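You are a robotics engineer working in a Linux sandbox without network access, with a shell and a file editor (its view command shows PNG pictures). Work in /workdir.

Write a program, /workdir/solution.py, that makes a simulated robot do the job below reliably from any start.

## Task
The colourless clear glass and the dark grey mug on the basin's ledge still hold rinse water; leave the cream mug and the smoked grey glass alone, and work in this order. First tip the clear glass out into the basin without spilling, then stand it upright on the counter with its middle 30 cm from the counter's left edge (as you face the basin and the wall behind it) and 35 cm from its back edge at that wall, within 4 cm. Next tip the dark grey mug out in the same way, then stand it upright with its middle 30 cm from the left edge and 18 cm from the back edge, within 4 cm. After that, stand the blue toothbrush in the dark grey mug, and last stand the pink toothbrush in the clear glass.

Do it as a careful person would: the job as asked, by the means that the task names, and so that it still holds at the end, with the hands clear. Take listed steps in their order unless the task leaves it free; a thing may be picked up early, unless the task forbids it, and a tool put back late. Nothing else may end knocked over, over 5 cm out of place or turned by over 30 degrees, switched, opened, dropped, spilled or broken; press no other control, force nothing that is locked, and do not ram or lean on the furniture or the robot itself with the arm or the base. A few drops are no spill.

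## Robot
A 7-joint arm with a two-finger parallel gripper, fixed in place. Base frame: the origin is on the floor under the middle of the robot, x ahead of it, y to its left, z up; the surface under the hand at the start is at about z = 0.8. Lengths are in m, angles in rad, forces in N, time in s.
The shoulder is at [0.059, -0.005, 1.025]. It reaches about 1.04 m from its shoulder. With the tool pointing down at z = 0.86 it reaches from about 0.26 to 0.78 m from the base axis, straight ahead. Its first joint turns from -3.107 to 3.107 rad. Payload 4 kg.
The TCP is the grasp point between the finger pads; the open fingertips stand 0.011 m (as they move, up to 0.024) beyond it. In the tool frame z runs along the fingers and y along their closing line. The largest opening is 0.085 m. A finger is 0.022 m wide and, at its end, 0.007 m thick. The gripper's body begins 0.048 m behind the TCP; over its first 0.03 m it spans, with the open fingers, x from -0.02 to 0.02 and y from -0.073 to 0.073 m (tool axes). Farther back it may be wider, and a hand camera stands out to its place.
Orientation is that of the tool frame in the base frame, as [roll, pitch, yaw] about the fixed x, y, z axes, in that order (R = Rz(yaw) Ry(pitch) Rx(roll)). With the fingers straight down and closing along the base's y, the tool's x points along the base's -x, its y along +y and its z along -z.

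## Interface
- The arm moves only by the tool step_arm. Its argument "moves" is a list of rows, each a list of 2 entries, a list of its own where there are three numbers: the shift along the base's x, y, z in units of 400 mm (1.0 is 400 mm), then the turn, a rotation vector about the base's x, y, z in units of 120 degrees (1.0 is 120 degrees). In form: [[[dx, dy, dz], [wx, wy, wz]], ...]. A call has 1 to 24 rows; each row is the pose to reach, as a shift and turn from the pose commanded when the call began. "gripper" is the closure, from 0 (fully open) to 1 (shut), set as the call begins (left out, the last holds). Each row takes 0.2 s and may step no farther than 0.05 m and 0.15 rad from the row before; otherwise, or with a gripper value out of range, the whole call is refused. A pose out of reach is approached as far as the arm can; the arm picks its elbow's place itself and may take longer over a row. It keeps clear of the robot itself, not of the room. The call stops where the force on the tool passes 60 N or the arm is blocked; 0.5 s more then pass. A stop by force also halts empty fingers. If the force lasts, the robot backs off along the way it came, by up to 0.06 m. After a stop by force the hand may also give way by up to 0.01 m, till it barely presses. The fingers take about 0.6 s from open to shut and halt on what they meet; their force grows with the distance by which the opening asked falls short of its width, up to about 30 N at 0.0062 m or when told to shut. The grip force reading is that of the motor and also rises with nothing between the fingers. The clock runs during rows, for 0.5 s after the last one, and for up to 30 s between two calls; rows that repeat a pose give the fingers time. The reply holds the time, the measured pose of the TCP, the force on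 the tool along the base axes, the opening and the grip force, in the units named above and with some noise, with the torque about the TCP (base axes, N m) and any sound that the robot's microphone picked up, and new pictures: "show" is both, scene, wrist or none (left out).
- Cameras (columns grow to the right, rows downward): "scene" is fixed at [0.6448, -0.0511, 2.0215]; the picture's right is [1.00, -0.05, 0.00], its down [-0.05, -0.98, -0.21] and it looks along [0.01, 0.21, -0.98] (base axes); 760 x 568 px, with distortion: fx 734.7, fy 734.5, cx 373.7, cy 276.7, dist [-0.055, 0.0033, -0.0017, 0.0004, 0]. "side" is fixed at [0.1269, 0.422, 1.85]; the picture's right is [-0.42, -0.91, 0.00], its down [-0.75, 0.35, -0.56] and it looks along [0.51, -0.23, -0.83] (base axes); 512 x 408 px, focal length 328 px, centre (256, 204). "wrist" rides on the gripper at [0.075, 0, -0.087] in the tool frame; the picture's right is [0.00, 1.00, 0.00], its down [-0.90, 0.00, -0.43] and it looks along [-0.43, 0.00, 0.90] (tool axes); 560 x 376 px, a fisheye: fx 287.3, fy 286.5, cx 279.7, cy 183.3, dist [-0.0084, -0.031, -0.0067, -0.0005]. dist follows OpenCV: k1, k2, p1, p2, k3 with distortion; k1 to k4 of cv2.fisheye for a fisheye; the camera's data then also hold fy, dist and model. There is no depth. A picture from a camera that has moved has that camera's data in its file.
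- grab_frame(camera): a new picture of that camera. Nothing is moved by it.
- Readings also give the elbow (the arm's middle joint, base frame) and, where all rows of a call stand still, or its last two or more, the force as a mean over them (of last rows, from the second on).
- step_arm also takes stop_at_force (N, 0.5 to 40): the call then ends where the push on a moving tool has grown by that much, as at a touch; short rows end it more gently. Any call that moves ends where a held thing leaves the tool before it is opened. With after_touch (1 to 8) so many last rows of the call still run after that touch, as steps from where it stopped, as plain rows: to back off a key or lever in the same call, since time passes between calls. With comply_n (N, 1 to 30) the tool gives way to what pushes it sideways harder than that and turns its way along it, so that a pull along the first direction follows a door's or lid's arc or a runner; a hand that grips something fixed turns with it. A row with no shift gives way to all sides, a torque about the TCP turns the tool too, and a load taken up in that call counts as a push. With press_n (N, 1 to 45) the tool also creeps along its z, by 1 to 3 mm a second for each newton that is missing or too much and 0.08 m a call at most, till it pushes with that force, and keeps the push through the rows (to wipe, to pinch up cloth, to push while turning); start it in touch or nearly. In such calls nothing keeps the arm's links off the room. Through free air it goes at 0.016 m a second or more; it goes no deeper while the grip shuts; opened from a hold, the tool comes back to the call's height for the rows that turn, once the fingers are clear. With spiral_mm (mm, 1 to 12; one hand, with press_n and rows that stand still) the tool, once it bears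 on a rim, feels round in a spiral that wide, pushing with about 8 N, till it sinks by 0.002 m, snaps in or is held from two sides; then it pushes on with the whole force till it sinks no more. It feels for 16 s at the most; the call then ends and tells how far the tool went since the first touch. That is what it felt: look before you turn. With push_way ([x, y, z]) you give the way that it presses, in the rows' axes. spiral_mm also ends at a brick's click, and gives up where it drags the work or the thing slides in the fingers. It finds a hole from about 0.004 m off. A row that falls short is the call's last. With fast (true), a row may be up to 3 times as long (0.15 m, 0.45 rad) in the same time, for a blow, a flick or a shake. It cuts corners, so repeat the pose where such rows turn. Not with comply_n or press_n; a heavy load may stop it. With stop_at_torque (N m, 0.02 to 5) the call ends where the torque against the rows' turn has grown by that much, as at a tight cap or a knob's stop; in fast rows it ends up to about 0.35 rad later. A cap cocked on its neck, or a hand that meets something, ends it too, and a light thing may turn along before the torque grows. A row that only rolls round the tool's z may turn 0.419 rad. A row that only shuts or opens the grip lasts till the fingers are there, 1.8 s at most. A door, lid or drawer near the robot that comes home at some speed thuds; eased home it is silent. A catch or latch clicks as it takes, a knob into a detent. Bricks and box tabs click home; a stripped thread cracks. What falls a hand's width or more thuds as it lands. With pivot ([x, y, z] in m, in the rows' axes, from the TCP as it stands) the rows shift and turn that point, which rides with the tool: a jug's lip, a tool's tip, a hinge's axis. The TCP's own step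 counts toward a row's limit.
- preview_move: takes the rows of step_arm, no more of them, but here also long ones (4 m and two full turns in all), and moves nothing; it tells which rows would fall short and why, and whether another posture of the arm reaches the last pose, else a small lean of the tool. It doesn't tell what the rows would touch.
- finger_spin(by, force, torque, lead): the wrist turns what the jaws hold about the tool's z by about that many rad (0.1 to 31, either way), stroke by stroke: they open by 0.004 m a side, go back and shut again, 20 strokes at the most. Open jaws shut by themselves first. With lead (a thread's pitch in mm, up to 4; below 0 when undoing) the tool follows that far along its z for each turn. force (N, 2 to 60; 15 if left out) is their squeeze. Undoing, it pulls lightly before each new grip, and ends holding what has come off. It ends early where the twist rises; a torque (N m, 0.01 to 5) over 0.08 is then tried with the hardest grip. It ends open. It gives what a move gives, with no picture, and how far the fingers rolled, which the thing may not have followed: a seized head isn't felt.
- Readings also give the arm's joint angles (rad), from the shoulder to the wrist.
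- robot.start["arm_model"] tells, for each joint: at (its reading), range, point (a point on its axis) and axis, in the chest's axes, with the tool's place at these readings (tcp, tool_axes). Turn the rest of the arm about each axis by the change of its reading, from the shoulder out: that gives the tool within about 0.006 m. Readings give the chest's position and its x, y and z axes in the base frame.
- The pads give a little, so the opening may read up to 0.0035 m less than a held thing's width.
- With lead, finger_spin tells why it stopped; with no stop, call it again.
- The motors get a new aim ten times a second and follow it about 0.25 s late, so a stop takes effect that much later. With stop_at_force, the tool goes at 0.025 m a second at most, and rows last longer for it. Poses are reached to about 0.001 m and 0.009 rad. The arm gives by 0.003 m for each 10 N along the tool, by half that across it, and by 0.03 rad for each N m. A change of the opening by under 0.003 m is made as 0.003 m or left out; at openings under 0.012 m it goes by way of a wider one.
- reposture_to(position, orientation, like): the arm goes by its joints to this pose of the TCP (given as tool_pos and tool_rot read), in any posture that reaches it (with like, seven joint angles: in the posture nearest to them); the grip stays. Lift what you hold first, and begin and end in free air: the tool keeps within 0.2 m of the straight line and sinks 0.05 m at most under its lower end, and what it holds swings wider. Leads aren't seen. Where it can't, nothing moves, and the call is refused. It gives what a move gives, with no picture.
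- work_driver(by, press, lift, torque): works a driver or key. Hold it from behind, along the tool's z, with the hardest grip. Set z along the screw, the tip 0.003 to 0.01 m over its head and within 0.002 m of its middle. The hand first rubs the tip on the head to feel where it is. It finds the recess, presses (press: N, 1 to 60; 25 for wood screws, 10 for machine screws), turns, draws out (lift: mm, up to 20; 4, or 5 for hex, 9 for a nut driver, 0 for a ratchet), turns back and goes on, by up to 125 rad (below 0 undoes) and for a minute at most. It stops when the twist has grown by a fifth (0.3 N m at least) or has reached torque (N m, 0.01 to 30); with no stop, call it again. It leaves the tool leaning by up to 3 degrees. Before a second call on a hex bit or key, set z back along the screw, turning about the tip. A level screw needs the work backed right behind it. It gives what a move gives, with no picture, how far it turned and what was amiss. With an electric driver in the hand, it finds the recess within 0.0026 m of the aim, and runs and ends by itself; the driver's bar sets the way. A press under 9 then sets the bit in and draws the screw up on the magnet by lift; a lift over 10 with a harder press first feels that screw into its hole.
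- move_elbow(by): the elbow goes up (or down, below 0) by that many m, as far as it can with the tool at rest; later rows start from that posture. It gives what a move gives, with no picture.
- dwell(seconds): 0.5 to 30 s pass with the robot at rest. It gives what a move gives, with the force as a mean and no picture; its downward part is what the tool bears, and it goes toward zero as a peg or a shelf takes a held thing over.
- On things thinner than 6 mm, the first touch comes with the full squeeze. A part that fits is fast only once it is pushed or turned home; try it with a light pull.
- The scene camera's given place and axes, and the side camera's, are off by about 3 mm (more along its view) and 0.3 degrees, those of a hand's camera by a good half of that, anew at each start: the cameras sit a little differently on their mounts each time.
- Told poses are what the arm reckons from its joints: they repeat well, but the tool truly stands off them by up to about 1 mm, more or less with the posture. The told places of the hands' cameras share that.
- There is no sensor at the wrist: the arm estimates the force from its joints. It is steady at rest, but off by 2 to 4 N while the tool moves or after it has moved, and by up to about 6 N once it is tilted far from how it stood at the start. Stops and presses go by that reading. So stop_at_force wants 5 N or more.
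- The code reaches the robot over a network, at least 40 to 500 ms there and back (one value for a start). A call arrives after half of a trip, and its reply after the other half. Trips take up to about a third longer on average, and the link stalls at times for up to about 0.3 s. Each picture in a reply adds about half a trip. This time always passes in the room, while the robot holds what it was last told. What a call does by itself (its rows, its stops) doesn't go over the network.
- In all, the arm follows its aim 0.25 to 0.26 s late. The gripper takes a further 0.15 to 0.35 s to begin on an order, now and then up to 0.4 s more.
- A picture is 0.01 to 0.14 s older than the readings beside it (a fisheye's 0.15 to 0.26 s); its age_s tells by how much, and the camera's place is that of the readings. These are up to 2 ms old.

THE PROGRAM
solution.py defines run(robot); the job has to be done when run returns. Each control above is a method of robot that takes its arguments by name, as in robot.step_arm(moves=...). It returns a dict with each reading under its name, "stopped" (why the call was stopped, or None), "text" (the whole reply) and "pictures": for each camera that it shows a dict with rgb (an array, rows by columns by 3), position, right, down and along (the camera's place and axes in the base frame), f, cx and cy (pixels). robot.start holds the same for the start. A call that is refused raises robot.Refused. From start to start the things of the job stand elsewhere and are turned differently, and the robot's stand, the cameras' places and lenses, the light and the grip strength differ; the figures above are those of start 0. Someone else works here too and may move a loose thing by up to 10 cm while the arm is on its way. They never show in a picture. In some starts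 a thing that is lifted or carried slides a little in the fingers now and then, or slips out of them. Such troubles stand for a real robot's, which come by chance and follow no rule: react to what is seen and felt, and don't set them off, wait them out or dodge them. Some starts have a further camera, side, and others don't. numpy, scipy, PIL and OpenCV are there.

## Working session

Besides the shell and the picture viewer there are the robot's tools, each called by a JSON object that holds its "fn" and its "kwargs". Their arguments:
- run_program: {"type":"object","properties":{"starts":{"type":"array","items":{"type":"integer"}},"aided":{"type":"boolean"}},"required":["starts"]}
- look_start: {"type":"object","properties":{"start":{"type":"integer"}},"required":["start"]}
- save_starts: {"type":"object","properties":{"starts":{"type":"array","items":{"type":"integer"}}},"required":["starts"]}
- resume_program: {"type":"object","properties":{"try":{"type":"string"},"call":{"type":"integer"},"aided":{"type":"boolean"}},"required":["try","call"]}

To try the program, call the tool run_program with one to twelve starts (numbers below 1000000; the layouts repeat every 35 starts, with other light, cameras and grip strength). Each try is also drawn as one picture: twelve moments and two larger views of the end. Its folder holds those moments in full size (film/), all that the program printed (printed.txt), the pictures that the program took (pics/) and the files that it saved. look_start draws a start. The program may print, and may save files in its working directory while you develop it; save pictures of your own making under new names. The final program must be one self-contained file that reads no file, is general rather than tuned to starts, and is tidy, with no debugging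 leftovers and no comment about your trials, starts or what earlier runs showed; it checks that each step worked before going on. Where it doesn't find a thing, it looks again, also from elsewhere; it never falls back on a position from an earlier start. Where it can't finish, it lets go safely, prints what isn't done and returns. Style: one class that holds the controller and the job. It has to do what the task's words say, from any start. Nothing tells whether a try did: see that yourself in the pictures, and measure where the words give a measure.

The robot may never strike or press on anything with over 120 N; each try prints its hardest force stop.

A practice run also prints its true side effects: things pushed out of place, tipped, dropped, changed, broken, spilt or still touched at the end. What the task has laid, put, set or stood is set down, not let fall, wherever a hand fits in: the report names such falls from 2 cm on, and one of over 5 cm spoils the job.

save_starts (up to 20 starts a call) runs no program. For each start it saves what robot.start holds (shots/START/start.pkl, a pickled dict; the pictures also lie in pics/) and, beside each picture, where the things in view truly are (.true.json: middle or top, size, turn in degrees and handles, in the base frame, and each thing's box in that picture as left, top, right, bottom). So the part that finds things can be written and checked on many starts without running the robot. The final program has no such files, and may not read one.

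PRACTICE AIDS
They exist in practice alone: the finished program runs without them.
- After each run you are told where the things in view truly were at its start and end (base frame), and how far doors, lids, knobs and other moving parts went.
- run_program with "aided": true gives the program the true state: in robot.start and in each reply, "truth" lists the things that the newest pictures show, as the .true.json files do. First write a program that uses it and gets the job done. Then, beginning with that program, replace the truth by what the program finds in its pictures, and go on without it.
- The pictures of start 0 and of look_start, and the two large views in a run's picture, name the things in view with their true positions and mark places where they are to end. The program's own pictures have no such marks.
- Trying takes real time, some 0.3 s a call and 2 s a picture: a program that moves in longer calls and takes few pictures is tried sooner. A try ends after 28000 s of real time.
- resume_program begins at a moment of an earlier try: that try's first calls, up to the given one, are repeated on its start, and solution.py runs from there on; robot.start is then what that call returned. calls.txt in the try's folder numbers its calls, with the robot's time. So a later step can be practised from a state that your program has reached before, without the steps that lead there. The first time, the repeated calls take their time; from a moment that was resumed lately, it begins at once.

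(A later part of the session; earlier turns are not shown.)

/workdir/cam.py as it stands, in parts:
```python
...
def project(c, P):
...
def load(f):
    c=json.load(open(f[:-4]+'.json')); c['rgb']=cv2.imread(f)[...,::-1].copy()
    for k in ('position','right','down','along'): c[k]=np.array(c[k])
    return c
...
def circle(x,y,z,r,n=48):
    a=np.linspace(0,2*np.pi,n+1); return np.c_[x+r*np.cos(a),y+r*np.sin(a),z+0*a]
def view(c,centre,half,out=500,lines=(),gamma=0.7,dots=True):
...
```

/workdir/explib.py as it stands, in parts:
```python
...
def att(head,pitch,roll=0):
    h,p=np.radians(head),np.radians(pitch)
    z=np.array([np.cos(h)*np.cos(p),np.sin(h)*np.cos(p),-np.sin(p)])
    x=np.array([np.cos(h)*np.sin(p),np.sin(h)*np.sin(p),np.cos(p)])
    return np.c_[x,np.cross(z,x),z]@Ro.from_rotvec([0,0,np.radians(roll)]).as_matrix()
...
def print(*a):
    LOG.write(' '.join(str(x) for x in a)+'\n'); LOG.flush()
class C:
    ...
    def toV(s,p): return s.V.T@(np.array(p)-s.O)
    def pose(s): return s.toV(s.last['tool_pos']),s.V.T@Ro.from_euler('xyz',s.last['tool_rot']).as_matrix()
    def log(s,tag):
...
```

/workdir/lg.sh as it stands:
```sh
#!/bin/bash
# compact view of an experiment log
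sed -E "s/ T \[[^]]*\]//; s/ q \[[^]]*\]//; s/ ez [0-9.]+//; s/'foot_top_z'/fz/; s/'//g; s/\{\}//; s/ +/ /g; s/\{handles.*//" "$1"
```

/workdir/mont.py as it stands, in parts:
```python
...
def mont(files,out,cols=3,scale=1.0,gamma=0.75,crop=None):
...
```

View /workdir/v/a.png

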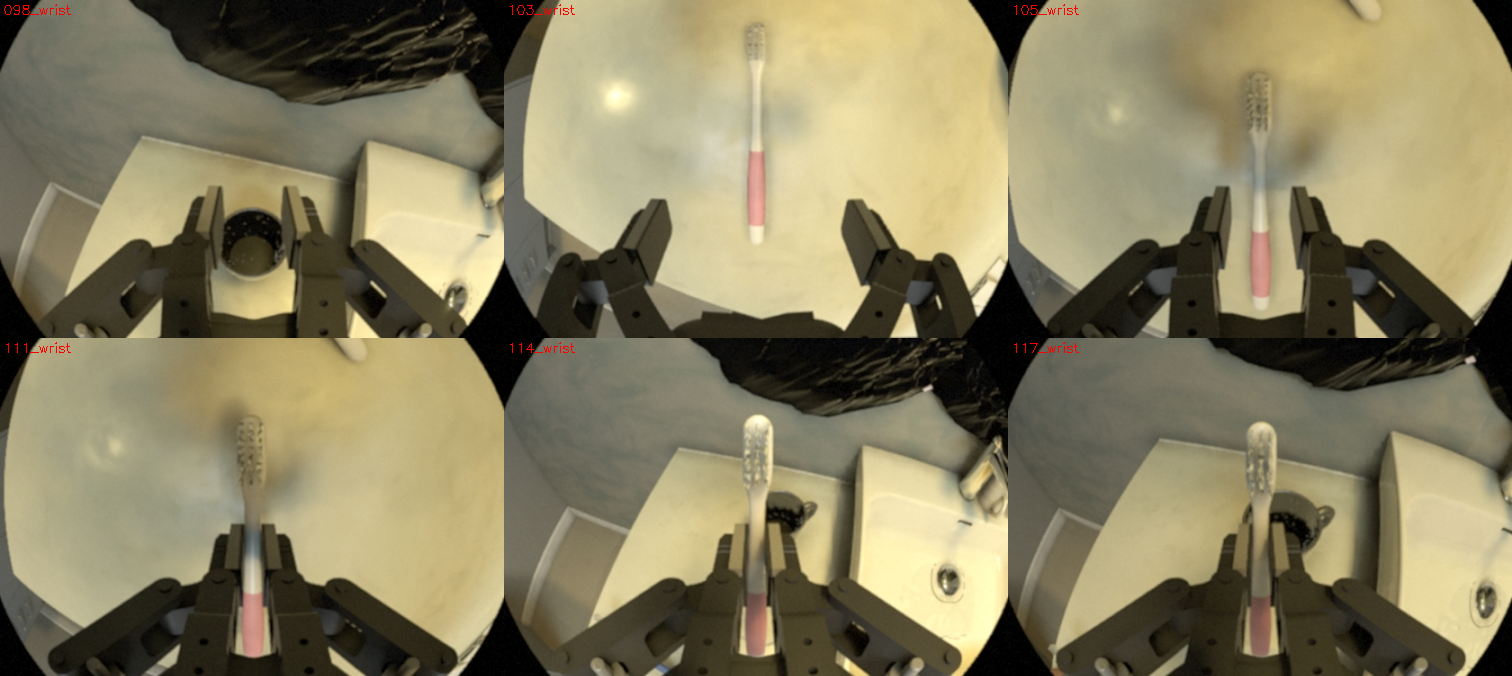

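{"fn": "run_program", "kwargs": {"starts": [2,4,5,8,10,16], "aided": true}}

```text
start 2: the program crashed; ended at 110 s after 66 calls; force stops 0; side effects: toothbrush is still touched; picture: runs/006_start2/film.png
truly, at the start (base frame, m): clear glass middle [0.937, 0.163, 0.965], turned -90.0 degrees; basin middle [0.781, 0.0, 0.861], turned -90.0 degrees; left counter top top [0.73, 0.41, 0.8], turned -90.0 degrees; mug middle [0.947, 0.063, 0.966], turned -40.0 degrees; toothbrush middle [0.497, 0.267, 0.808], turned 178.0 degrees; toothbrush middle [0.376, 0.442, 0.808], turned -23.0 degrees
truly, at the end (base frame, m): clear glass middle [0.65, 0.36, 0.843], turned -57.0 degrees; basin middle [0.781, 0.0, 0.861], turned -90.0 degrees; left counter top top [0.73, 0.41, 0.8], turned -90.0 degrees; mug middle [0.833, 0.366, 0.844], turned -45.0 degrees; toothbrush middle [0.561, 0.261, 1.008], turned 176.0 degrees; toothbrush middle [0.376, 0.442, 0.808], turned -23.0 degrees; top left vanity drawer middle [0.4, 0.46, 0.678], slid to 0.0 (shut 0.0, open 0.465); hairbrush middle [0.526, 0.613, 0.82], turned -42.0 degrees
truly, parts that move: tap lever turns from 0 (shut) to 24 (open) degrees: -0 at the start, -0 to -0 on the way, -0 at the end; pop-up plug slides from 0 (shut) to 11 (open) mm: -0 at the start, -0 to -0 on the way, -0 at the end; tap heat collar turns from -45 (shut) to 45 (open) degrees: -33 at the start, -33 to -33 on the way, -33 at the end; top left vanity drawer slides from 0 (shut) to 465 (open) mm: 0 at the start, 0 to 0 on the way, 0 at the end; second left vanity drawer slides from 0 (shut) to 465 (open) mm: 0 at the start, 0 to 0 on the way, 0 at the end
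Traceback (most recent call last):
  File "solution.py", line 121, in run
    c.post(P+[-0.05,0,0.2],R,[0.5,0.8,0,1.5,0,-0.3,0]); c.look(name='toothbrush')
    ~~~~~~^^^^^^^^^^^^^^^^^^^^^^^^^^^^^^^^^^^^^^^^^^^^
  File "solution.py", line 42, in post
    s.last=s.r.reposture_to(position=list(s.O+s.V@p),orientation=list(Ro.from_matrix(s.V@R).as_euler('xyz')),like=like); s.log('post')
           ~~~~~~~~~~~~~~~~^^^^^^^^^^^^^^^^^^^^^^^^^^^^^^^^^^^^^^^^^^^^^^^^^^^^^^^^^^^^^^^^^^^^^^^^^^^^^^^^^^^^^^^^^^^^
Refused: it found no way there; nothing moved

start 4: the program crashed; ended at 146 s after 92 calls; force stops 0; side effects: toothbrush is still touched; picture: runs/006_start4/film.png
truly, at the start (base frame, m): clear glass middle [0.937, 0.063, 0.965], turned -90.0 degrees; basin middle [0.781, -0.1, 0.861], turned -90.0 degrees; left counter top top [0.73, 0.31, 0.8], turned -90.0 degrees; mug middle [0.947, -0.037, 0.966], turned -40.0 degrees; toothbrush middle [0.449, 0.168, 0.808], turned -151.0 degrees; toothbrush middle [0.414, 0.357, 0.808], turned 153.0 degrees
truly, at the end (base frame, m): clear glass middle [0.648, 0.261, 0.843], turned -51.0 degrees; basin middle [0.781, -0.1, 0.861], turned -90.0 degrees; left counter top top [0.73, 0.31, 0.8], turned -90.0 degrees; mug middle [0.833, 0.267, 0.844], turned -45.0 degrees; toothbrush middle [0.846, 0.287, 0.882], turned 15.0 degrees; toothbrush middle [0.413, 0.356, 1.008], turned 153.0 degrees; hairbrush middle [0.526, 0.513, 0.82], turned -42.0 degrees; top left vanity drawer middle [0.4, 0.36, 0.678], slid to 0.0 (shut 0.0, open 0.465)
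truly, parts that move: tap lever turns from 0 (shut) to 24 (open) degrees: -0 at the start, -0 to -0 on the way, -0 at the end; tap heat collar turns from -45 (shut) to 45 (open) degrees: -33 at the start, -33 to -33 on the way, -33 at the end; pop-up plug slides from 0 (shut) to 11 (open) mm: -0 at the start, -0 to -0 on the way, -0 at the end; top left vanity drawer slides from 0 (shut) to 465 (open) mm: 0 at the start, 0 to 0 on the way, 0 at the end
Traceback (most recent call last):
  File "solution.py", line 121, in run
    c.post(P+[-0.05,0,0.2],R,[0.5,0.8,0,1.5,0,-0.3,0]); c.look(name='toothbrush')
    ~~~~~~^^^^^^^^^^^^^^^^^^^^^^^^^^^^^^^^^^^^^^^^^^^^
  File "solution.py", line 42, in post
    s.last=s.r.reposture_to(position=list(s.O+s.V@p),orientation=list(Ro.from_matrix(s.V@R).as_euler('xyz')),like=like); s.log('post')
           ~~~~~~~~~~~~~~~~^^^^^^^^^^^^^^^^^^^^^^^^^^^^^^^^^^^^^^^^^^^^^^^^^^^^^^^^^^^^^^^^^^^^^^^^^^^^^^^^^^^^^^^^^^^^
Refused: it found no way there; nothing moved

start 5: the program ran to its end; ended at 155 s after 106 calls; force stops 0; side effects: none; picture: runs/006_start5/film.png
truly, at the start (base frame, m): clear glass middle [0.948, 0.107, 0.965], turned 86.0 degrees; basin middle [0.781, -0.1, 0.861], turned -90.0 degrees; left counter top top [0.73, 0.31, 0.8], turned -90.0 degrees; mug middle [0.947, -0.037, 0.966], turned -40.0 degrees; toothbrush middle [0.448, 0.023, 0.808], turned 75.0 degrees; toothbrush middle [0.361, 0.317, 0.808], turned 131.0 degrees
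truly, at the end (base frame, m): clear glass middle [0.649, 0.26, 0.843], turned 120.0 degrees; basin middle [0.781, -0.1, 0.861], turned -90.0 degrees; left counter top top [0.73, 0.31, 0.8], turned -90.0 degrees; mug middle [0.833, 0.266, 0.844], turned -45.0 degrees; toothbrush middle [0.846, 0.285, 0.882], turned 16.0 degrees; toothbrush middle [0.675, 0.267, 0.889], turned 15.0 degrees; hairbrush middle [0.526, 0.513, 0.82], turned -42.0 degrees
truly, parts that move: tap lever turns from 0 (shut) to 24 (open) degrees: -0 at the start, -0 to -0 on the way, -0 at the end; tap heat collar turns from -45 (shut) to 45 (open) degrees: -33 at the start, -33 to -33 on the way, -33 at the end; pop-up plug slides from 0 (shut) to 11 (open) mm: -0 at the start, -0 to -0 on the way, -0 at the end

start 8: the program crashed; ended at 132 s after 66 calls; force stops 0; side effects: toothbrush is still touched; picture: runs/006_start8/film.png
truly, at the start (base frame, m): clear glass middle [0.938, 0.115, 0.965], turned 95.0 degrees; basin middle [0.781, -0.1, 0.861], turned -90.0 degrees; left counter top top [0.73, 0.31, 0.8], turned -90.0 degrees; mug middle [0.947, -0.037, 0.966], turned -40.0 degrees; toothbrush middle [0.473, 0.101, 0.808], turned -103.0 degrees; toothbrush middle [0.379, 0.199, 0.808], turned -103.0 degrees
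truly, at the end (base frame, m): clear glass middle [0.646, 0.263, 0.843], turned 137.0 degrees; basin middle [0.781, -0.1, 0.861], turned -90.0 degrees; left counter top top [0.73, 0.31, 0.8], turned -90.0 degrees; mug middle [0.833, 0.266, 0.844], turned -45.0 degrees; toothbrush middle [0.473, 0.101, 1.008], turned -103.0 degrees; toothbrush middle [0.379, 0.199, 0.808], turned -103.0 degrees; pop-up plug middle [0.79, -0.1, 0.839], slid to -0.0 (shut 0.0, open 0.011)
truly, parts that move: tap lever turns from 0 (shut) to 24 (open) degrees: -0 at the start, -0 to -0 on the way, -0 at the end; tap heat collar turns from -45 (shut) to 45 (open) degrees: -33 at the start, -33 to -33 on the way, -33 at the end; pop-up plug slides from 0 (shut) to 11 (open) mm: -0 at the start, -0 to -0 on the way, -0 at the end
Traceback (most recent call last):
  File "solution.py", line 121, in run
    c.post(P+[-0.05,0,0.2],R,[0.5,0.8,0,1.5,0,-0.3,0]); c.look(name='toothbrush')
    ~~~~~~^^^^^^^^^^^^^^^^^^^^^^^^^^^^^^^^^^^^^^^^^^^^
  File "solution.py", line 42, in post
    s.last=s.r.reposture_to(position=list(s.O+s.V@p),orientation=list(Ro.from_matrix(s.V@R).as_euler('xyz')),like=like); s.log('post')
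           ~~~~~~~~~~~~~~~~^^^^^^^^^^^^^^^^^^^^^^^^^^^^^^^^^^^^^^^^^^^^^^^^^^^^^^^^^^^^^^^^^^^^^^^^^^^^^^^^^^^^^^^^^^^^
Refused: it found no way there; nothing moved

start 10: the program ran to its end; ended at 173 s after 106 calls; force stops 0; side effects: none; picture: runs/006_start10/film.png
truly, at the start (base frame, m): clear glass middle [0.989, -0.247, 0.965], turned 116.0 degrees; basin middle [0.831, -0.45, 0.861], turned -90.0 degrees; left counter top top [0.78, -0.04, 0.8], turned -90.0 degrees; mug middle [0.997, -0.387, 0.966], turned -40.0 degrees; toothbrush middle [0.481, -0.187, 0.808], turned -166.0 degrees; toothbrush middle [0.424, 0.001, 0.808], turned 43.0 degrees
truly, at the end (base frame, m): clear glass middle [0.699, -0.088, 0.843], turned 159.0 degrees; basin middle [0.831, -0.45, 0.861], turned -90.0 degrees; left counter top top [0.78, -0.04, 0.8], turned -90.0 degrees; mug middle [0.881, -0.084, 0.844], turned -53.0 degrees; toothbrush middle [0.895, -0.061, 0.882], turned 17.0 degrees; toothbrush middle [0.726, -0.084, 0.889], turned 16.0 degrees; hairbrush middle [0.576, 0.163, 0.82], turned -42.0 degrees
truly, parts that move: tap lever turns from 0 (shut) to 24 (open) degrees: -0 at the start, -0 to -0 on the way, -0 at the end; tap heat collar turns from -45 (shut) to 45 (open) degrees: -33 at the start, -33 to -33 on the way, -33 at the end; pop-up plug slides from 0 (shut) to 11 (open) mm: -0 at the start, -0 to -0 on the way, -0 at the end

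start 16: the program crashed; ended at 142 s after 66 calls; force stops 0; side effects: toothbrush is still touched; picture: runs/006_start16/film.png
truly, at the start (base frame, m): clear glass middle [0.207, -0.956, 0.965], turned 82.0 degrees; basin middle [0.0, -0.781, 0.861], turned 180.0 degrees; left counter top top [0.41, -0.73, 0.8], turned 180.0 degrees; mug middle [0.055, -0.926, 0.966], turned 175.0 degrees; toothbrush middle [0.174, -0.49, 0.808], turned 149.0 degrees; toothbrush middle [0.445, -0.404, 0.808], turned 116.0 degrees
truly, at the end (base frame, m): clear glass middle [0.197, -0.965, 0.966], turned 76.0 degrees; basin middle [0.0, -0.781, 0.861], turned 180.0 degrees; left counter top top [0.41, -0.73, 0.8], turned 180.0 degrees; mug middle [0.361, -0.817, 0.844], turned 168.0 degrees; toothbrush middle [0.174, -0.49, 1.009], turned 149.0 degrees; toothbrush middle [0.445, -0.404, 0.808], turned 116.0 degrees; pop-up plug middle [0.0, -0.79, 0.839], slid to -0.0 (shut 0.0, open 0.011)
truly, parts that move: tap lever turns from 0 (shut) to 24 (open) degrees: -0 at the start, -0 to -0 on the way, -0 at the end; tap heat collar turns from -45 (shut) to 45 (open) degrees: -33 at the start, -33 to -33 on the way, -33 at the end; pop-up plug slides from 0 (shut) to 11 (open) mm: -0 at the start, -0 to -0 on the way, -0 at the end
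Traceback (most recent call last):
  File "solution.py", line 121, in run
    c.post(P+[-0.05,0,0.2],R,[0.5,0.8,0,1.5,0,-0.3,0]); c.look(name='toothbrush')
    ~~~~~~^^^^^^^^^^^^^^^^^^^^^^^^^^^^^^^^^^^^^^^^^^^^
  File "solution.py", line 42, in post
    s.last=s.r.reposture_to(position=list(s.O+s.V@p),orientation=list(Ro.from_matrix(s.V@R).as_euler('xyz')),like=like); s.log('post')
           ~~~~~~~~~~~~~~~~^^^^^^^^^^^^^^^^^^^^^^^^^^^^^^^^^^^^^^^^^^^^^^^^^^^^^^^^^^^^^^^^^^^^^^^^^^^^^^^^^^^^^^^^^^^^
Refused: it found no way there; nothing moved
```

```bash
cd /workdir; sed -E "s/ T \[[^]]*\]//; s/ +/ /g; s/'//g" runs/006_start16/log.txt | head -12 | cut -c1-220; for s in 2 4 5 8 10 16; do echo == $s; grep -E "^(post|grip 0.000|lift|over|pour|back|across|down|above|in) " runs/006_start$s/log.txt | sed -E "s/^([a-z]+).* w ([0-9.]+) ([0-9.]+).*ez ([0-9.]+) *(.{0,40}).*/\1 \2 \3 \5/" | tr '\n' ';' | sed 's/ ;/;/g; s/0\.0/./g'; echo; done; for s in 2 8; do grep -E "^(post|lift)" runs/006_start$s/log.txt | tail -3| sed -E "s/ F .* q / q /"; done
```

```text
post t 13.0 [-0.2175 -0.3633 1.0686] F [0.8, 0.5, 2.3] w 0.0852 0.0 q [-0.86 1. 0.21 0.83 -2.02 -1.02 1.49] ez 1.2498 
pre t 15.3 [-0.1137 -0.4233 0.9721] F [2.8, -0.9, 2.4] w 0.0852 0.0 q [-1.06 1.32 0.16 0.42 -2.04 -0.96 1.62] ez 1.1301 
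 clear glass [-0.044 -0.463 0.965] tool [ 0.021 -0.001 0.0777] {yaw: 82.0, tilt: 0, foot_top_z: [0.922, 1.007]} {}
pre t 17.1 [-0.097 -0.4284 0.9686] F [0.4, -0.9, 0.5] w 0.0852 0.2 q [-1.09 1.39 0.12 0.26 -2.07 -0.98 1.72] ez 1.099 
in t 18.5 [-0.0871 -0.4351 0.9683] F [1.3, -0.8, 1.2] w 0.0852 0.0 q [-1.12 1.48 0.18 0.04 -2.2 -1.03 1.86] ez 1.0601 [out of reach, approached as far as the arm can: row 2 (row 2: joint 4 ]
grip 0.000 t 21.1 [-0.0871 -0.4345 0.9683] F [1.3, 1.5, 0.5] w 0.0 20.5 q [-1.12 1.49 0.18 0.03 -2.2 -1.03 1.86] ez 1.0587 
 clear glass [-0.036 -0.467 0.965] tool [0.0177 0.0029 0.0579] {yaw: 80.0, tilt: 2, foot_top_z: [0.921, 1.009]} {}
lift t 22.9 [-0.0852 -0.4366 0.9696] F [3.5, 3.3, 1.2] w 0.0 18.9 q [-1.12 1.49 0.18 0.02 -2.2 -1.02 1.87] ez 1.0579 [out of reach, approached as far as the arm can: row 1 (row 1: joint 4 ]
 clear glass [-0.035 -0.471 0.966] tool [0.0175 0.0052 0.0582] {yaw: 76.0, tilt: 2, foot_top_z: [0.921, 1.01]} {}
over t 28.9 [-0.3294 -0.5685 0.9912] F [1.6, -0.8, 0.5] w 0.0 20.7 q [-1.38 0.59 0.12 2.07 -0.1 -0.74 -0.02] ez 1.373 
pour t 35.5 [-0.2982 -0.5277 1.0319] F [2.5, -2.1, 2.4] w 0.0 20.9 q [-1.79 0.65 -0.62 1.89 -0.6 -0.73 -1.54] ez 1.3621 
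back t 43.9 [-0.3299 -0.5664 0.9911] F [2.2, -0.9, 1.1] w 0.0 20.1 q [-1.38 0.59 0.1 2.06 -0.12 -0.72 0. ] ez 1.3748 
== 2
post .851 .;in .851 .;grip .699 29.6;lift .699 29.8;over .699 29.5;pour .699 29.3;back .699 29.6;across .699 29.3;down .699 29.7;in .847 0.1;grip .794 29.6;lift .794 29.8;lift .794 30.3;over .794 29.2;pour .794 29.0;back .794 29.2;across .794 29.8;down .794 29.7;post .851 .;down .296 .;grip .129 30.2;lift .129 29.7;lift .129 3.;
== 4
post .851 .;in .851 .;grip .699 33.2;lift .699 34.2;over .699 33.3;pour .699 33.1;back .699 32.9;across .681 27.9;down .66 27.9;in .851 .;grip .8 33.9;lift .8 33.7;lift .8 33.3;over .8 33.3;pour .8 33.0;back .8 33.4;across .8 33.6;down .8 33.0;post .851 0.1;down .304 0.2;grip .097 33.4;lift .097 34.1;lift .097 33.9;post .097 34.0;above .097 33.7;in .097 33.1;post .299 .;down .304 .;grip .097 33.7;lift .097 33.8;lift .097 33.8;
== 5
post .851 0.1;in .851 .;grip .7 36.5;lift .7 36.6;over .7 36.6;pour .7 36.5;back .7 36.1;across .7 36.0;down .7 36.7;in .847 0.1;grip .796 36.1;lift .796 36.2;lift .796 36.6;over .796 36.9;pour .796 37.3;back .796 36.0;across .796 36.8;down .796 36.6;post .851 0.1;down .299 0.2;grip .097 37.4;lift .097 37.1;lift .097 36.7;post .097 37.2;above .097 37.4;in .097 36.7;post .299 0.1;down .299 .;grip .097 36.7;lift .097 36.5;lift .097 36.7;post .097 36.7;above .097 36.6;in .097 36.6;
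== 8
post .851 0.2;in .851 .;grip .692 42.5;lift .692 43.1;over .692 42.2;pour .692 42.1;back .692 42.4;across .692 41.7;down .692 41.7;in .851 .;grip .794 42.8;lift .794 43.0;lift .794 42.6;over .794 42.4;pour .794 42.1;back .794 42.6;across .794 42.2;down .794 42.0;post .851 .;down .296 .;grip .095 43.0;lift .095 43.5;lift .095 42.4;
== 10
post .851 .;in .851 0.2;grip .695 24.7;lift .695 24.4;over .695 24.2;pour .695 24.9;back .676 19.6;across .676 20.2;down .676 19.5;in .851 0.3;grip .794 23.9;lift .794 24.6;lift .794 24.4;over .802 24.8;pour .787 22.2;back .787 22.7;across .775 20.4;down .775 19.8;post .851 0.1;down .304 .;grip .095 24.7;lift .095 25.1;lift .095 24.6;post .095 24.2;above .095 24.9;in .095 25.1;post .304 0.1;down .3 0.1;grip .095 24.9;lift .095 24.5;lift .095 24.9;post .095 24.9;above .095 25.1;in .095 24.4;
== 16
post .852 .;in .852 . ['out of reach, approached as far as the;grip . 20.5;lift . 18.9 ['out of reach, approached as far as the;over . 20.7;pour . 20.9;back . 20.1;across . 20.8;down . 2.;in .852 0.5;grip .789 28.6;lift .789 28.8;lift .789 28.8;over .789 28.7;pour .789 28.4;back .789 29.0;across .789 27.9;down .789 28.2;post .852 .;down .299 0.1;grip .095 28.4;lift .095 28.7;lift .095 28.6;
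post t 100.2 [-0.5028 -0.4026  0.9994] q [ 1.21  0.86  1.46  1.34 -0.86  1.64 -3.06] ez 1.293 
lift t 107.7 [-0.5347 -0.4017  0.8543] q [ 1.29  1.01  1.35  1.68 -1.02  1.33 -2.92] ez 1.2441 
lift t 109.8 [-0.5355 -0.4025  1.025 ] q [ 1.31  0.83  1.55  1.39 -0.83  1.68 -3.06] ez 1.3052 
post t 118.5 [-0.5271 -0.4686  0.9998] q [ 2.52 -0.7   1.69  1.66 -2.43 -1.43  0.43] ez 1.35 
lift t 128.6 [-0.5344 -0.4997  0.8545] q [ 2.51 -0.88  1.88  1.93 -2.19 -1.11  0.3 ] ez 1.2991 
lift t 131.7 [-0.534  -0.5002  1.0253] q [ 2.4  -0.66  1.63  1.64 -2.47 -1.48  0.52] ez 1.36 
```

```bash
cd /workdir; for s in 4 10; do echo == $s; ./lg.sh runs/006_start$s/log.txt | grep -v -e "-0.071 -0.744" | awk '/^(grip 0.000|lift|over|pour|back|across|down|touch|above|in )/{tag=$1} /^ /{print tag, $0}' | sed -E 's/fz.*//' | cut -c1-120 | head -17; done;  ./lg.sh runs/006_start10/log.txt | tail -32 | grep -A1 -E "^(lift|post|above|in|grip)" | grep -E "^ " | cut -c1-140
```

```text
== 4
  clear glass [-0.063 -0.507 0.965] tool [0.0195 0.0007 0.078 ] {yaw: -90.0, tilt: 0, 
grip  clear glass [-0.061 -0.505 0.965] tool [-0.0013 0.0001 0.0039] {yaw: -88.0, tilt: 0, 
lift  clear glass [-0.066 -0.5 0.985] tool [-0.0011 0.0001 0.0044] {yaw: -88.0, tilt: 1, 
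over  clear glass [-0.269 -0.57 0.988] tool [-0.001 0.0008 0.0045] {yaw: -58.0, tilt: 0, 
pour  clear glass [-0.247 -0.541 0.999] tool [-0.001 0.0001 0.0041] {yaw: 63.0, tilt: 116, 
back  clear glass [-0.27 -0.57 0.987] tool [-0.0014 0.0006 0.0037] {yaw: -58.0, tilt: 0, 
down  clear glass [-0.345 -0.31 0.871] tool [0.0129 0.0001 0.0032] {yaw: -51.0, tilt: 5, 
touch  mug [-0.053 -0.607 0.966] tool [0.0489 0.0056 0.0689] {yaw: -40.0, tilt: 0, 
in  mug [-0.053 -0.607 0.966] tool [0.0277 0.0062 0.0124] {yaw: -40.0, tilt: 0, 
grip  mug [-0.053 -0.607 0.966] tool [0.0273 0.0057 0.0129] {yaw: -40.0, tilt: 0, 
lift  mug [-0.055 -0.603 0.976] tool [0.0268 0.0057 0.0135] {yaw: -40.0, tilt: 0, 
over  mug [-0.253 -0.576 0.996] tool [0.0257 0.0054 0.0128] {yaw: -18.0, tilt: 0, 
pour  mug [-0.233 -0.54 0.986] tool [0.027 0.0051 0.0134] {yaw: -4.0, tilt: 117, 
back  mug [-0.252 -0.576 0.996] tool [0.0263 0.005 0.013 ] {yaw: -18.0, tilt: 1, 
down  mug [-0.166 -0.303 0.862] tool [0.0268 0.0057 0.0134] {yaw: -45.0, tilt: 0, 
touch  mug [-0.167 -0.303 0.844] tool [0.0267 0.0051 0.0131] {yaw: -45.0, tilt: 0, 
touch  toothbrush [-0.551 -0.402 0.808] tool [-0.0002 0.0002 0.0937] {yaw: -151.0, tilt: 0, 
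== 10
  clear glass [-0.061 -0.467 0.965] tool [ 0.0186 -0.0009 0.0774] {yaw: 116.0, tilt: 0, 
grip  clear glass [-0.059 -0.465 0.965] tool [-0.0012 0.0008 0.005 ] {yaw: 118.0, tilt: 0, 
lift  clear glass [-0.064 -0.46 0.984] tool [-0.0025 0.0002 0.0048] {yaw: 118.0, tilt: 1, 
over  clear glass [-0.271 -0.57 0.987] tool [-0.0021 0.0012 0.0046] {yaw: 148.0, tilt: 0, 
pour  clear glass [-0.248 -0.541 1. ] tool [-0.0011 -0.0001 0.0045] {yaw: -168.0, tilt: 117, 
back  clear glass [-0.269 -0.57 0.993] tool [0.004 0.0012 0.0047] {yaw: 154.0, tilt: 2, 
down  clear glass [-0.349 -0.309 0.862] tool [0.0037 0.0004 0.0047] {yaw: 154.0, tilt: 2, 
touch  mug [-0.053 -0.607 0.966] tool [0.048 0.0062 0.0688] {yaw: -40.0, tilt: 0, 
in  mug [-0.053 -0.607 0.966] tool [0.0278 0.0055 0.0121] {yaw: -40.0, tilt: 0, 
grip  mug [-0.053 -0.607 0.966] tool [0.0272 0.0062 0.0125] {yaw: -40.0, tilt: 0, 
lift  mug [-0.057 -0.604 0.966] tool [0.0274 0.0073 0.012 ] {yaw: -40.0, tilt: 0, 
over  mug [-0.252 -0.576 0.99 ] tool [0.0267 0.0065 0.0121] {yaw: -18.0, tilt: 0, 
pour  mug [-0.233 -0.542 0.983] tool [0.0291 0.0071 0.0137] {yaw: 0.0, tilt: 117, 
back  mug [-0.251 -0.576 0.997] tool [0.0287 0.0067 0.0134] {yaw: -22.0, tilt: 1, 
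down  mug [-0.165 -0.307 0.86 ] tool [0.0253 0.0097 0.0158] {yaw: -52.0, tilt: 8, 
touch  mug [-0.165 -0.307 0.846] tool [0.0288 0.0086 0.0147] {yaw: -52.0, tilt: 4, 
touch  toothbrush [-0.569 -0.407 0.808] tool [-0.0008 -0.0005 0.0915] {yaw: -166.0, tilt: 0, 
 toothbrush [-0.206 -0.283 1.099] tool [-0.0327 0.0005 0.0155] {yaw: 15.0, tilt: 60, fz: [1.013, 1.186]} 
 toothbrush [-0.127 -0.274 0.996] tool [-0.033 0.0005 0.0157] {yaw: 16.0, tilt: 61, fz: [0.909, 1.082]} 
 toothbrush [-0.155 -0.284 0.898] tool [-0.0329 0.0009 0.0162] {yaw: 16.0, tilt: 61, fz: [0.812, 0.985]} 
 toothbrush [-0.155 -0.281 0.882] tool [-0.046 -0.002 0.0247] {yaw: 17.0, tilt: 51, fz: [0.804, 0.961]} 
 toothbrush [-0.626 -0.219 0.809] tool [-0.0319 0.0001 0.0157] {yaw: 43.0, tilt: 2, fz: [0.8, 0.817]} 
 toothbrush [-0.625 -0.219 0.839] tool [-0.0318 0.0002 0.0156] {yaw: 44.0, tilt: 2, fz: [0.83, 0.847]} 
 toothbrush [-0.374 -0.304 1.099] tool [-0.0322 0.0003 0.0154] {yaw: 16.0, tilt: 60, fz: [1.013, 1.185]} 
 toothbrush [-0.296 -0.296 0.996] tool [-0.0332 0.0011 0.0151] {yaw: 16.0, tilt: 60, fz: [0.91, 1.083]} 
 toothbrush [-0.155 -0.281 0.882] tool [0.0364 0.0218 0.1718] {yaw: 17.0, tilt: 51, fz: [0.804, 0.961]} 
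 toothbrush [-0.155 -0.281 0.882] tool [0.0383 0.021 0.171 ] {yaw: 17.0, tilt: 51, fz: [0.804, 0.961]} 
```

```bash
cd /workdir
python3 - <<'E'
import pickle,json,numpy as np,cv2
from cam import *
def frame(s):
    t=json.load(open(f'shots/{s}/pics/000_scene.true.json'))['things']
    b=[x for x in t if x['name']=='basin'][0]; a=np.radians(b['yaw']+90)
    V=np.array([[np.cos(a),-np.sin(a),0],[np.sin(a),np.cos(a),0],[0,0,1]])
    return np.array([b['centre'][0],b['centre'][1],0])+V@[0.219,0.67,0],V
res=0.0018
ys=np.arange(0.1,-1.3,-res); xs=np.arange(0.05,-0.9,-res); Y,X=np.meshgrid(ys,xs)
T=[]
for z in (0.8,0.922):
    S=[]
    for s in range(40):
        c=pickle.load(open(f'shots/{s}/start.pkl','rb'))['pictures']['scene']; O,V=frame(s)
        uv=project(c,np.stack([X,Y,X*0+z],-1)@V.T+O).astype(np.float32)
        im=cv2.remap(c['rgb'].astype(np.float32),uv[...,0],uv[...,1],cv2.INTER_LINEAR,borderValue=(np.nan,)*3); S.append(im)
    im=np.nan_to_num(np.nanmedian(S,0)); im=(255*(im/200).clip(0,1)**0.8).astype(np.uint8)[...,::-1].copy()
    for x in np.arange(0,-0.9,-0.1):
        for y in np.arange(0,-1.3,-0.1): cv2.circle(im,(int(round((0.1-y)/res)),int(round((0.05-x)/res))),1,(0,0,255),-1)
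    T.append(im)
    g=im.mean(2)
    if z==0.8:
        for y in (-0.15,-0.3):
            p=np.gradient(g[:,int((0.1-y)/res)-15:int((0.1-y)/res)+15].mean(1)); print('x edges',y,[(round(xs[i],4),round(p[i],1)) for i in range(1,len(p)-1) if abs(p[i])>3 and abs(p[i])>=max(abs(p[i-1]),abs(p[i+1]))])
        p=np.gradient(g[80:200].mean(0)); print('y edges',[(round(ys[i],4),round(p[i],1)) for i in range(1,len(p)-1) if abs(p[i])>3 and abs(p[i])>=max(abs(p[i-1]),abs(p[i+1]))])
    else:
        p=np.gradient(g[:,330:380].mean(1)); print('x edges',[(round(xs[i],4),round(p[i],1)) for i in range(1,len(p)-1) if abs(p[i])>2 and abs(p[i])>=max(abs(p[i-1]),abs(p[i+1]))])
        p=np.gradient(g[130:220].mean(0)); print('y edges',[(round(ys[i],4),round(p[i],1)) for i in range(1,len(p)-1) if abs(p[i])>2 and abs(p[i])>=max(abs(p[i-1]),abs(p[i+1]))])
cv2.imwrite('v/a.png',np.hstack(T))
E
```

```text
x edges -0.15 [(np.float64(0.0032), np.float64(8.1)), (np.float64(-0.8392), np.float64(-17.0))]
x edges -0.3 [(np.float64(0.0014), np.float64(7.2)), (np.float64(-0.202), np.float64(3.0)), (np.float64(-0.2974), np.float64(-3.3)), (np.float64(-0.3982), np.float64(-3.5)), (np.float64(-0.4018), np.float64(3.5)), (np.float64(-0.499), np.float64(-4.0)), (np.float64(-0.5026), np.float64(4.3)), (np.float64(-0.598), np.float64(-4.1)), (np.float64(-0.6016), np.float64(3.9)), (np.float64(-0.6988), np.float64(-4.3)), (np.float64(-0.7024), np.float64(3.9)), (np.float64(-0.7978), np.float64(-4.4)), (np.float64(-0.8014), np.float64(5.0)), (np.float64(-0.841), np.float64(-15.6))]
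y edges [(np.float64(0.0046), np.float64(19.1)), (np.float64(-0.3896), np.float64(-3.1)), (np.float64(-0.3986), np.float64(-5.6)), (np.float64(-0.4148), np.float64(15.2)), (np.float64(-0.5012), np.float64(3.1)), (np.float64(-0.5984), np.float64(-3.1)), (np.float64(-0.638), np.float64(-5.2)), (np.float64(-0.674), np.float64(-3.5)), (np.float64(-0.701), np.float64(3.9)), (np.float64(-0.7082), np.float64(3.7)), (np.float64(-0.8018), np.float64(3.1)), (np.float64(-0.899), np.float64(-3.6)), (np.float64(-1.1312), np.float64(-20.1))]
x edges [(np.float64(0.014), np.float64(-2.1)), (np.float64(-0.0022), np.float64(2.8)), (np.float64(-0.022), np.float64(2.3)), (np.float64(-0.0814), np.float64(2.4)), (np.float64(-0.1012), np.float64(3.6)), (np.float64(-0.1066), np.float64(3.7)), (np.float64(-0.1642), np.float64(2.3)), (np.float64(-0.1984), np.float64(-2.4)), (np.float64(-0.202), np.float64(2.4)), (np.float64(-0.2974), np.float64(-2.7)), (np.float64(-0.301), np.float64(2.5)), (np.float64(-0.3982), np.float64(-2.8)), (np.float64(-0.4306), np.float64(12.6)), (np.float64(-0.4396), np.float64(-4.6)), (np.float64(-0.4504), np.float64(2.0)), (np.float64(-0.499), np.float64(-3.4)), (np.float64(-0.5026), np.float64(2.4)), (np.float64(-0.598), np.float64(-2.8)), (np.float64(-0.6016), np.float64(2.5)), (np.float64(-0.6988), np.float64(-2.7)), (np.float64(-0.7024), np.float64(2.7)), (np.float64(-0.7906), np.float64(-3.7)), (np.float64(-0.7978), np.float64(-8.1)), (np.float64(-0.8068), np.float64(-16.0)), (np.float64(-0.8176), np.float64(-4.6))]
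y edges [(np.float64(-0.0404), np.float64(9.4)), (np.float64(-0.0494), np.float64(3.2)), (np.float64(-0.3014), np.float64(2.2)), (np.float64(-0.4004), np.float64(-7.8)), (np.float64(-0.4076), np.float64(-5.9)), (np.float64(-0.413), np.float64(6.3)), (np.float64(-0.4184), np.float64(21.2)), (np.float64(-0.4292), np.float64(-2.8)), (np.float64(-0.4976), np.float64(-2.7)), (np.float64(-0.5012), np.float64(2.8)), (np.float64(-0.5984), np.float64(-2.9)), (np.float64(-0.602), np.float64(2.2)), (np.float64(-0.6236), np.float64(-3.1)), (np.float64(-0.6344), np.float64(-2.4)), (np.float64(-0.6704), np.float64(2.0)), (np.float64(-0.6758), np.float64(2.4)), (np.float64(-0.6974), np.float64(-2.3)), (np.float64(-0.701), np.float64(3.0)), (np.float64(-0.7982), np.float64(-3.0)), (np.float64(-0.8018), np.float64(2.5)), (np.float64(-0.9026), np.float64(3.4)), (np.float64(-0.9062), np.float64(4.7)), (np.float64(-0.9098), np.float64(4.5)), (np.float64(-0.9152), np.float64(-2.3)), (np.float64(-0.9224), np.float64(-3.3)), (np.float64(-1.0466), np.float64(-15.6)), (np.float64(-1.052), np.float64(-4.1)), (np.float64(-1.0574), np.float64(-3.1)), (np.float64(-1.2248), np.float64(-6.3))]
```

View /workdir/v/a.png

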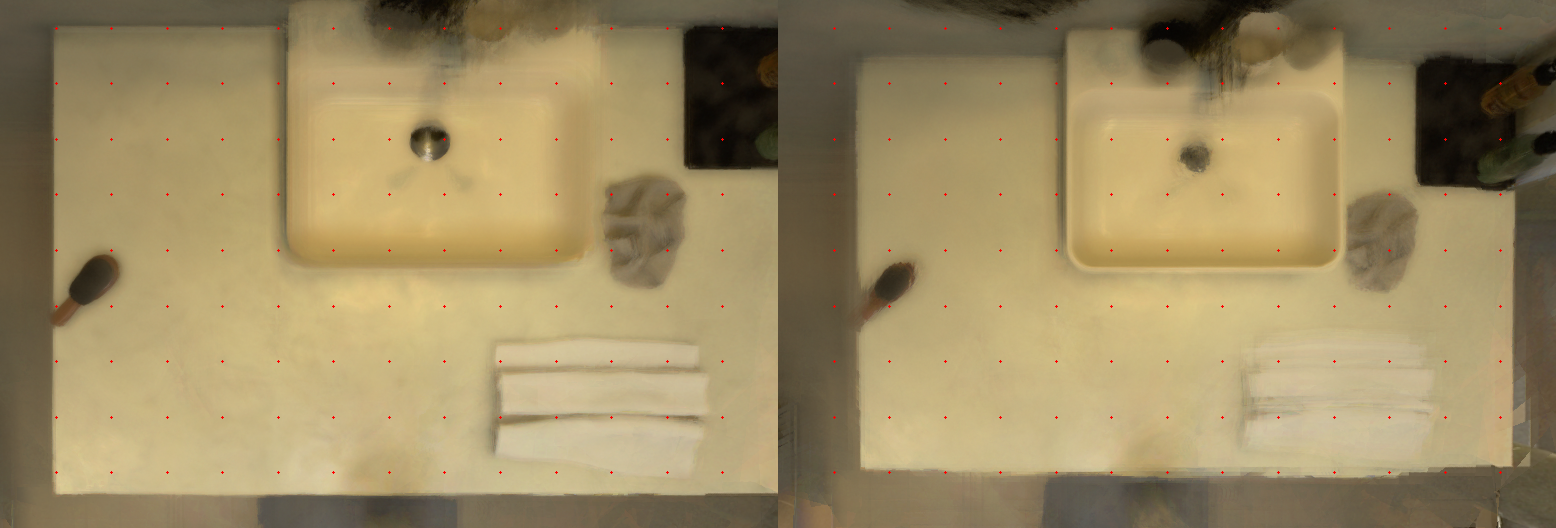

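```bash
cd /workdir
python3 - <<'E'
from cam import *; from mont import mont
import re
from scipy.spatial.transform import Rotation as Ro
def tip(w): return 0.011+np.sqrt(0.0575**2-(0.037-(0.0854-w)/2)**2)-0.044
c=load('runs/005_start0/pics/103_wrist.png')
a=np.radians(30); d=np.array([np.cos(a),np.sin(a),0]); n=np.array([-d[1],d[0],0]); m=np.array([0.372,0.388,0.806])
S,T=np.meshgrid(np.arange(-0.11,0.11,0.00015),np.arange(-0.015,0.015,0.00015))
uv=project(c,m+S[...,None]*d+T[...,None]*n).astype(np.float32)
im=cv2.remap(c['rgb'],uv[...,0],uv[...,1],cv2.INTER_CUBIC)[...,::-1].copy()
for s in np.arange(-0.1,0.101,0.01):
    u=int((s+0.11)/0.00015); cv2.line(im,(u,0),(u,12),(0,0,255)); cv2.putText(im,'%d'%round(s*1000),(u-10,26),0,0.4,(0,0,255))
def hand(w):
    h=w/2; t=tip(w); P=[]
    for x in (-0.011,0.011):
        P+=[np.linspace((x,h,t),(x,h,t-0.0375),8),np.linspace((x,h+0.007,t),(x,h+0.007,t-0.0375),8)]
    for x in (-0.0135,0.0135):
        P+=[np.linspace((x,h+0.007,t-0.005),(x,h+0.017,t-0.038),8),np.linspace((x,h+0.017,t-0.038),(x,h+0.031,t-0.049),5)]
    ang=0.8*(1-w/0.0854); k=(0.0306+0.0315*np.cos(ang)+0.0041*np.sin(ang)+0.007,-0.0835+0.0315*np.sin(ang)-0.0041*np.cos(ang))
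    for x in (-0.012,0.012): P+=[np.linspace((x,h+0.031,t-0.049),(x,*k),8),np.linspace((x,*k),(x,0.04,-0.092),5)]
    P=np.vstack(P); P=np.vstack([P,P*[1,-1,1]])
    B=[circle(0,0,z,r,24) for z,r in ((-0.13,0.0375),(-0.145,0.04),(-0.2,0.047),(-0.25,0.047))]
    cam=np.array([[0.075+dx,dy,-0.087+dz] for dx in (-0.021,0.021) for dy in (-0.021,0.021) for dz in (0,-0.025)])
    palm=np.array([[x,y,-0.063] for x in (-0.02,0.02) for y in np.linspace(-0.03,0.03,7)])
    vis=np.array([[x,y,z] for x in (0.05,0.085) for y in (-0.047,0.047) for z in (-0.145,-0.175)])
    return np.vstack([P,*B,cam,palm,vis])
import pickle
T=[]
for s,cam in ((2,'side'),(1,'side'),(5,'side'),(13,'scene'),(1,'scene'),(24,'scene'),(11,'scene'),(26,'scene')):
    D=pickle.load(open(f'shots/{s}/start.pkl','rb')); R=Ro.from_euler('xyz',D['tool_rot']).as_matrix(); p=np.array(D['tool_pos'])
    T.append(view(D['pictures'][cam],p-0.11*R[:,2],0.15,366,[hand(0.0853)@R.T+p],0.55))
mont(T,'v/b.png',4,1,1); b=cv2.imread('v/b.png'); cv2.imwrite('v/a.png',np.vstack([im[:,:1464],b]))
E
```

```text
(no output)
```

View /workdir/v/a.png

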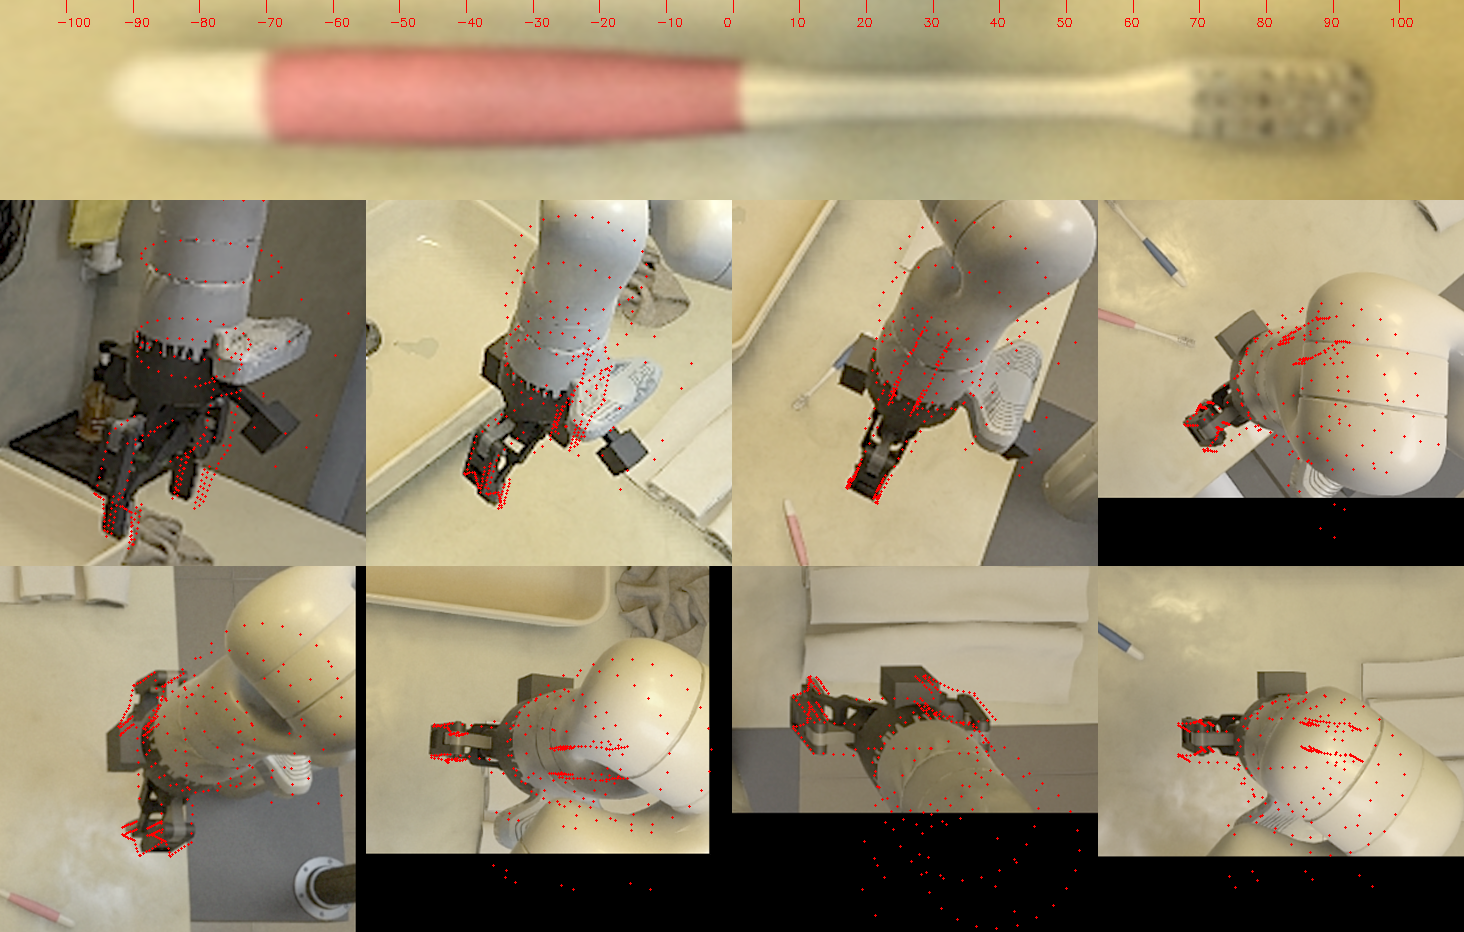

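```bash
cd /workdir; ls . runs
python3 - <<'E'
from cam import *; from mont import mont
import pickle
from scipy.spatial.transform import Rotation as Ro
# views rectified onto the tool's x-z plane, from cameras that look most nearly along tool y
L=[]
for s in range(40):
    D=pickle.load(open(f'shots/{s}/start.pkl','rb')); R=Ro.from_euler('xyz',D['tool_rot']).as_matrix(); p=np.array(D['tool_pos'])
    for cam in ('side','scene'):
        c=D['pictures'][cam]; q=p-0.12*R[:,2]; d=q-c['position']; n=np.linalg.norm(d); uv=project(c,q); h,w=c['rgb'].shape[:2]
        if 40<uv[0]<w-40 and 40<uv[1]<h-40: L.append((abs(d@R[:,1])/n,s,cam,c,p,R))
L.sort(key=lambda t:-t[0]); T=[]
for a,s,cam,c,p,R in L[:8]:
    res=0.0007; X,Z=np.meshgrid(np.arange(-0.12,0.13,res),np.arange(-0.27,0.03,res))
    uv=project(c,p+X[...,None]*R[:,0]+Z[...,None]*R[:,2]).astype(np.float32)
    im=cv2.remap(c['rgb'],uv[...,0],uv[...,1],cv2.INTER_CUBIC); im=(255*(im/255.)**0.55).astype(np.uint8)[...,::-1].copy()
    for z in np.arange(-0.26,0.03,0.02):
        cv2.putText(im,'%d'%round(z*1000),(0,int((z+0.27)/res)+4),0,0.35,(0,255,255))
        for x in np.arange(-0.1,0.13,0.02): cv2.circle(im,(int((x+0.12)/res),int((z+0.27)/res)),1,(0,0,255) if abs(x)>1e-6 else (0,255,0),-1)
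    T.append(im); print(s,cam,round(a,2))
mont(T,'v/a.png',4,1,1)
E
```

```text
.:
cam.py
exp1.py
exp2.py
explib.py
kin.py
lg.sh
mont.py
pics
runs
shots
solution.py
start0
v

runs:
003_start0
004_start0
005_start0
006_start10
006_start16
006_start2
006_start4
006_start5
006_start8
31 side 0.96
19 side 0.96
13 side 0.95
34 side 0.95
33 side 0.94
39 side 0.94
10 side 0.94
22 side 0.93
```

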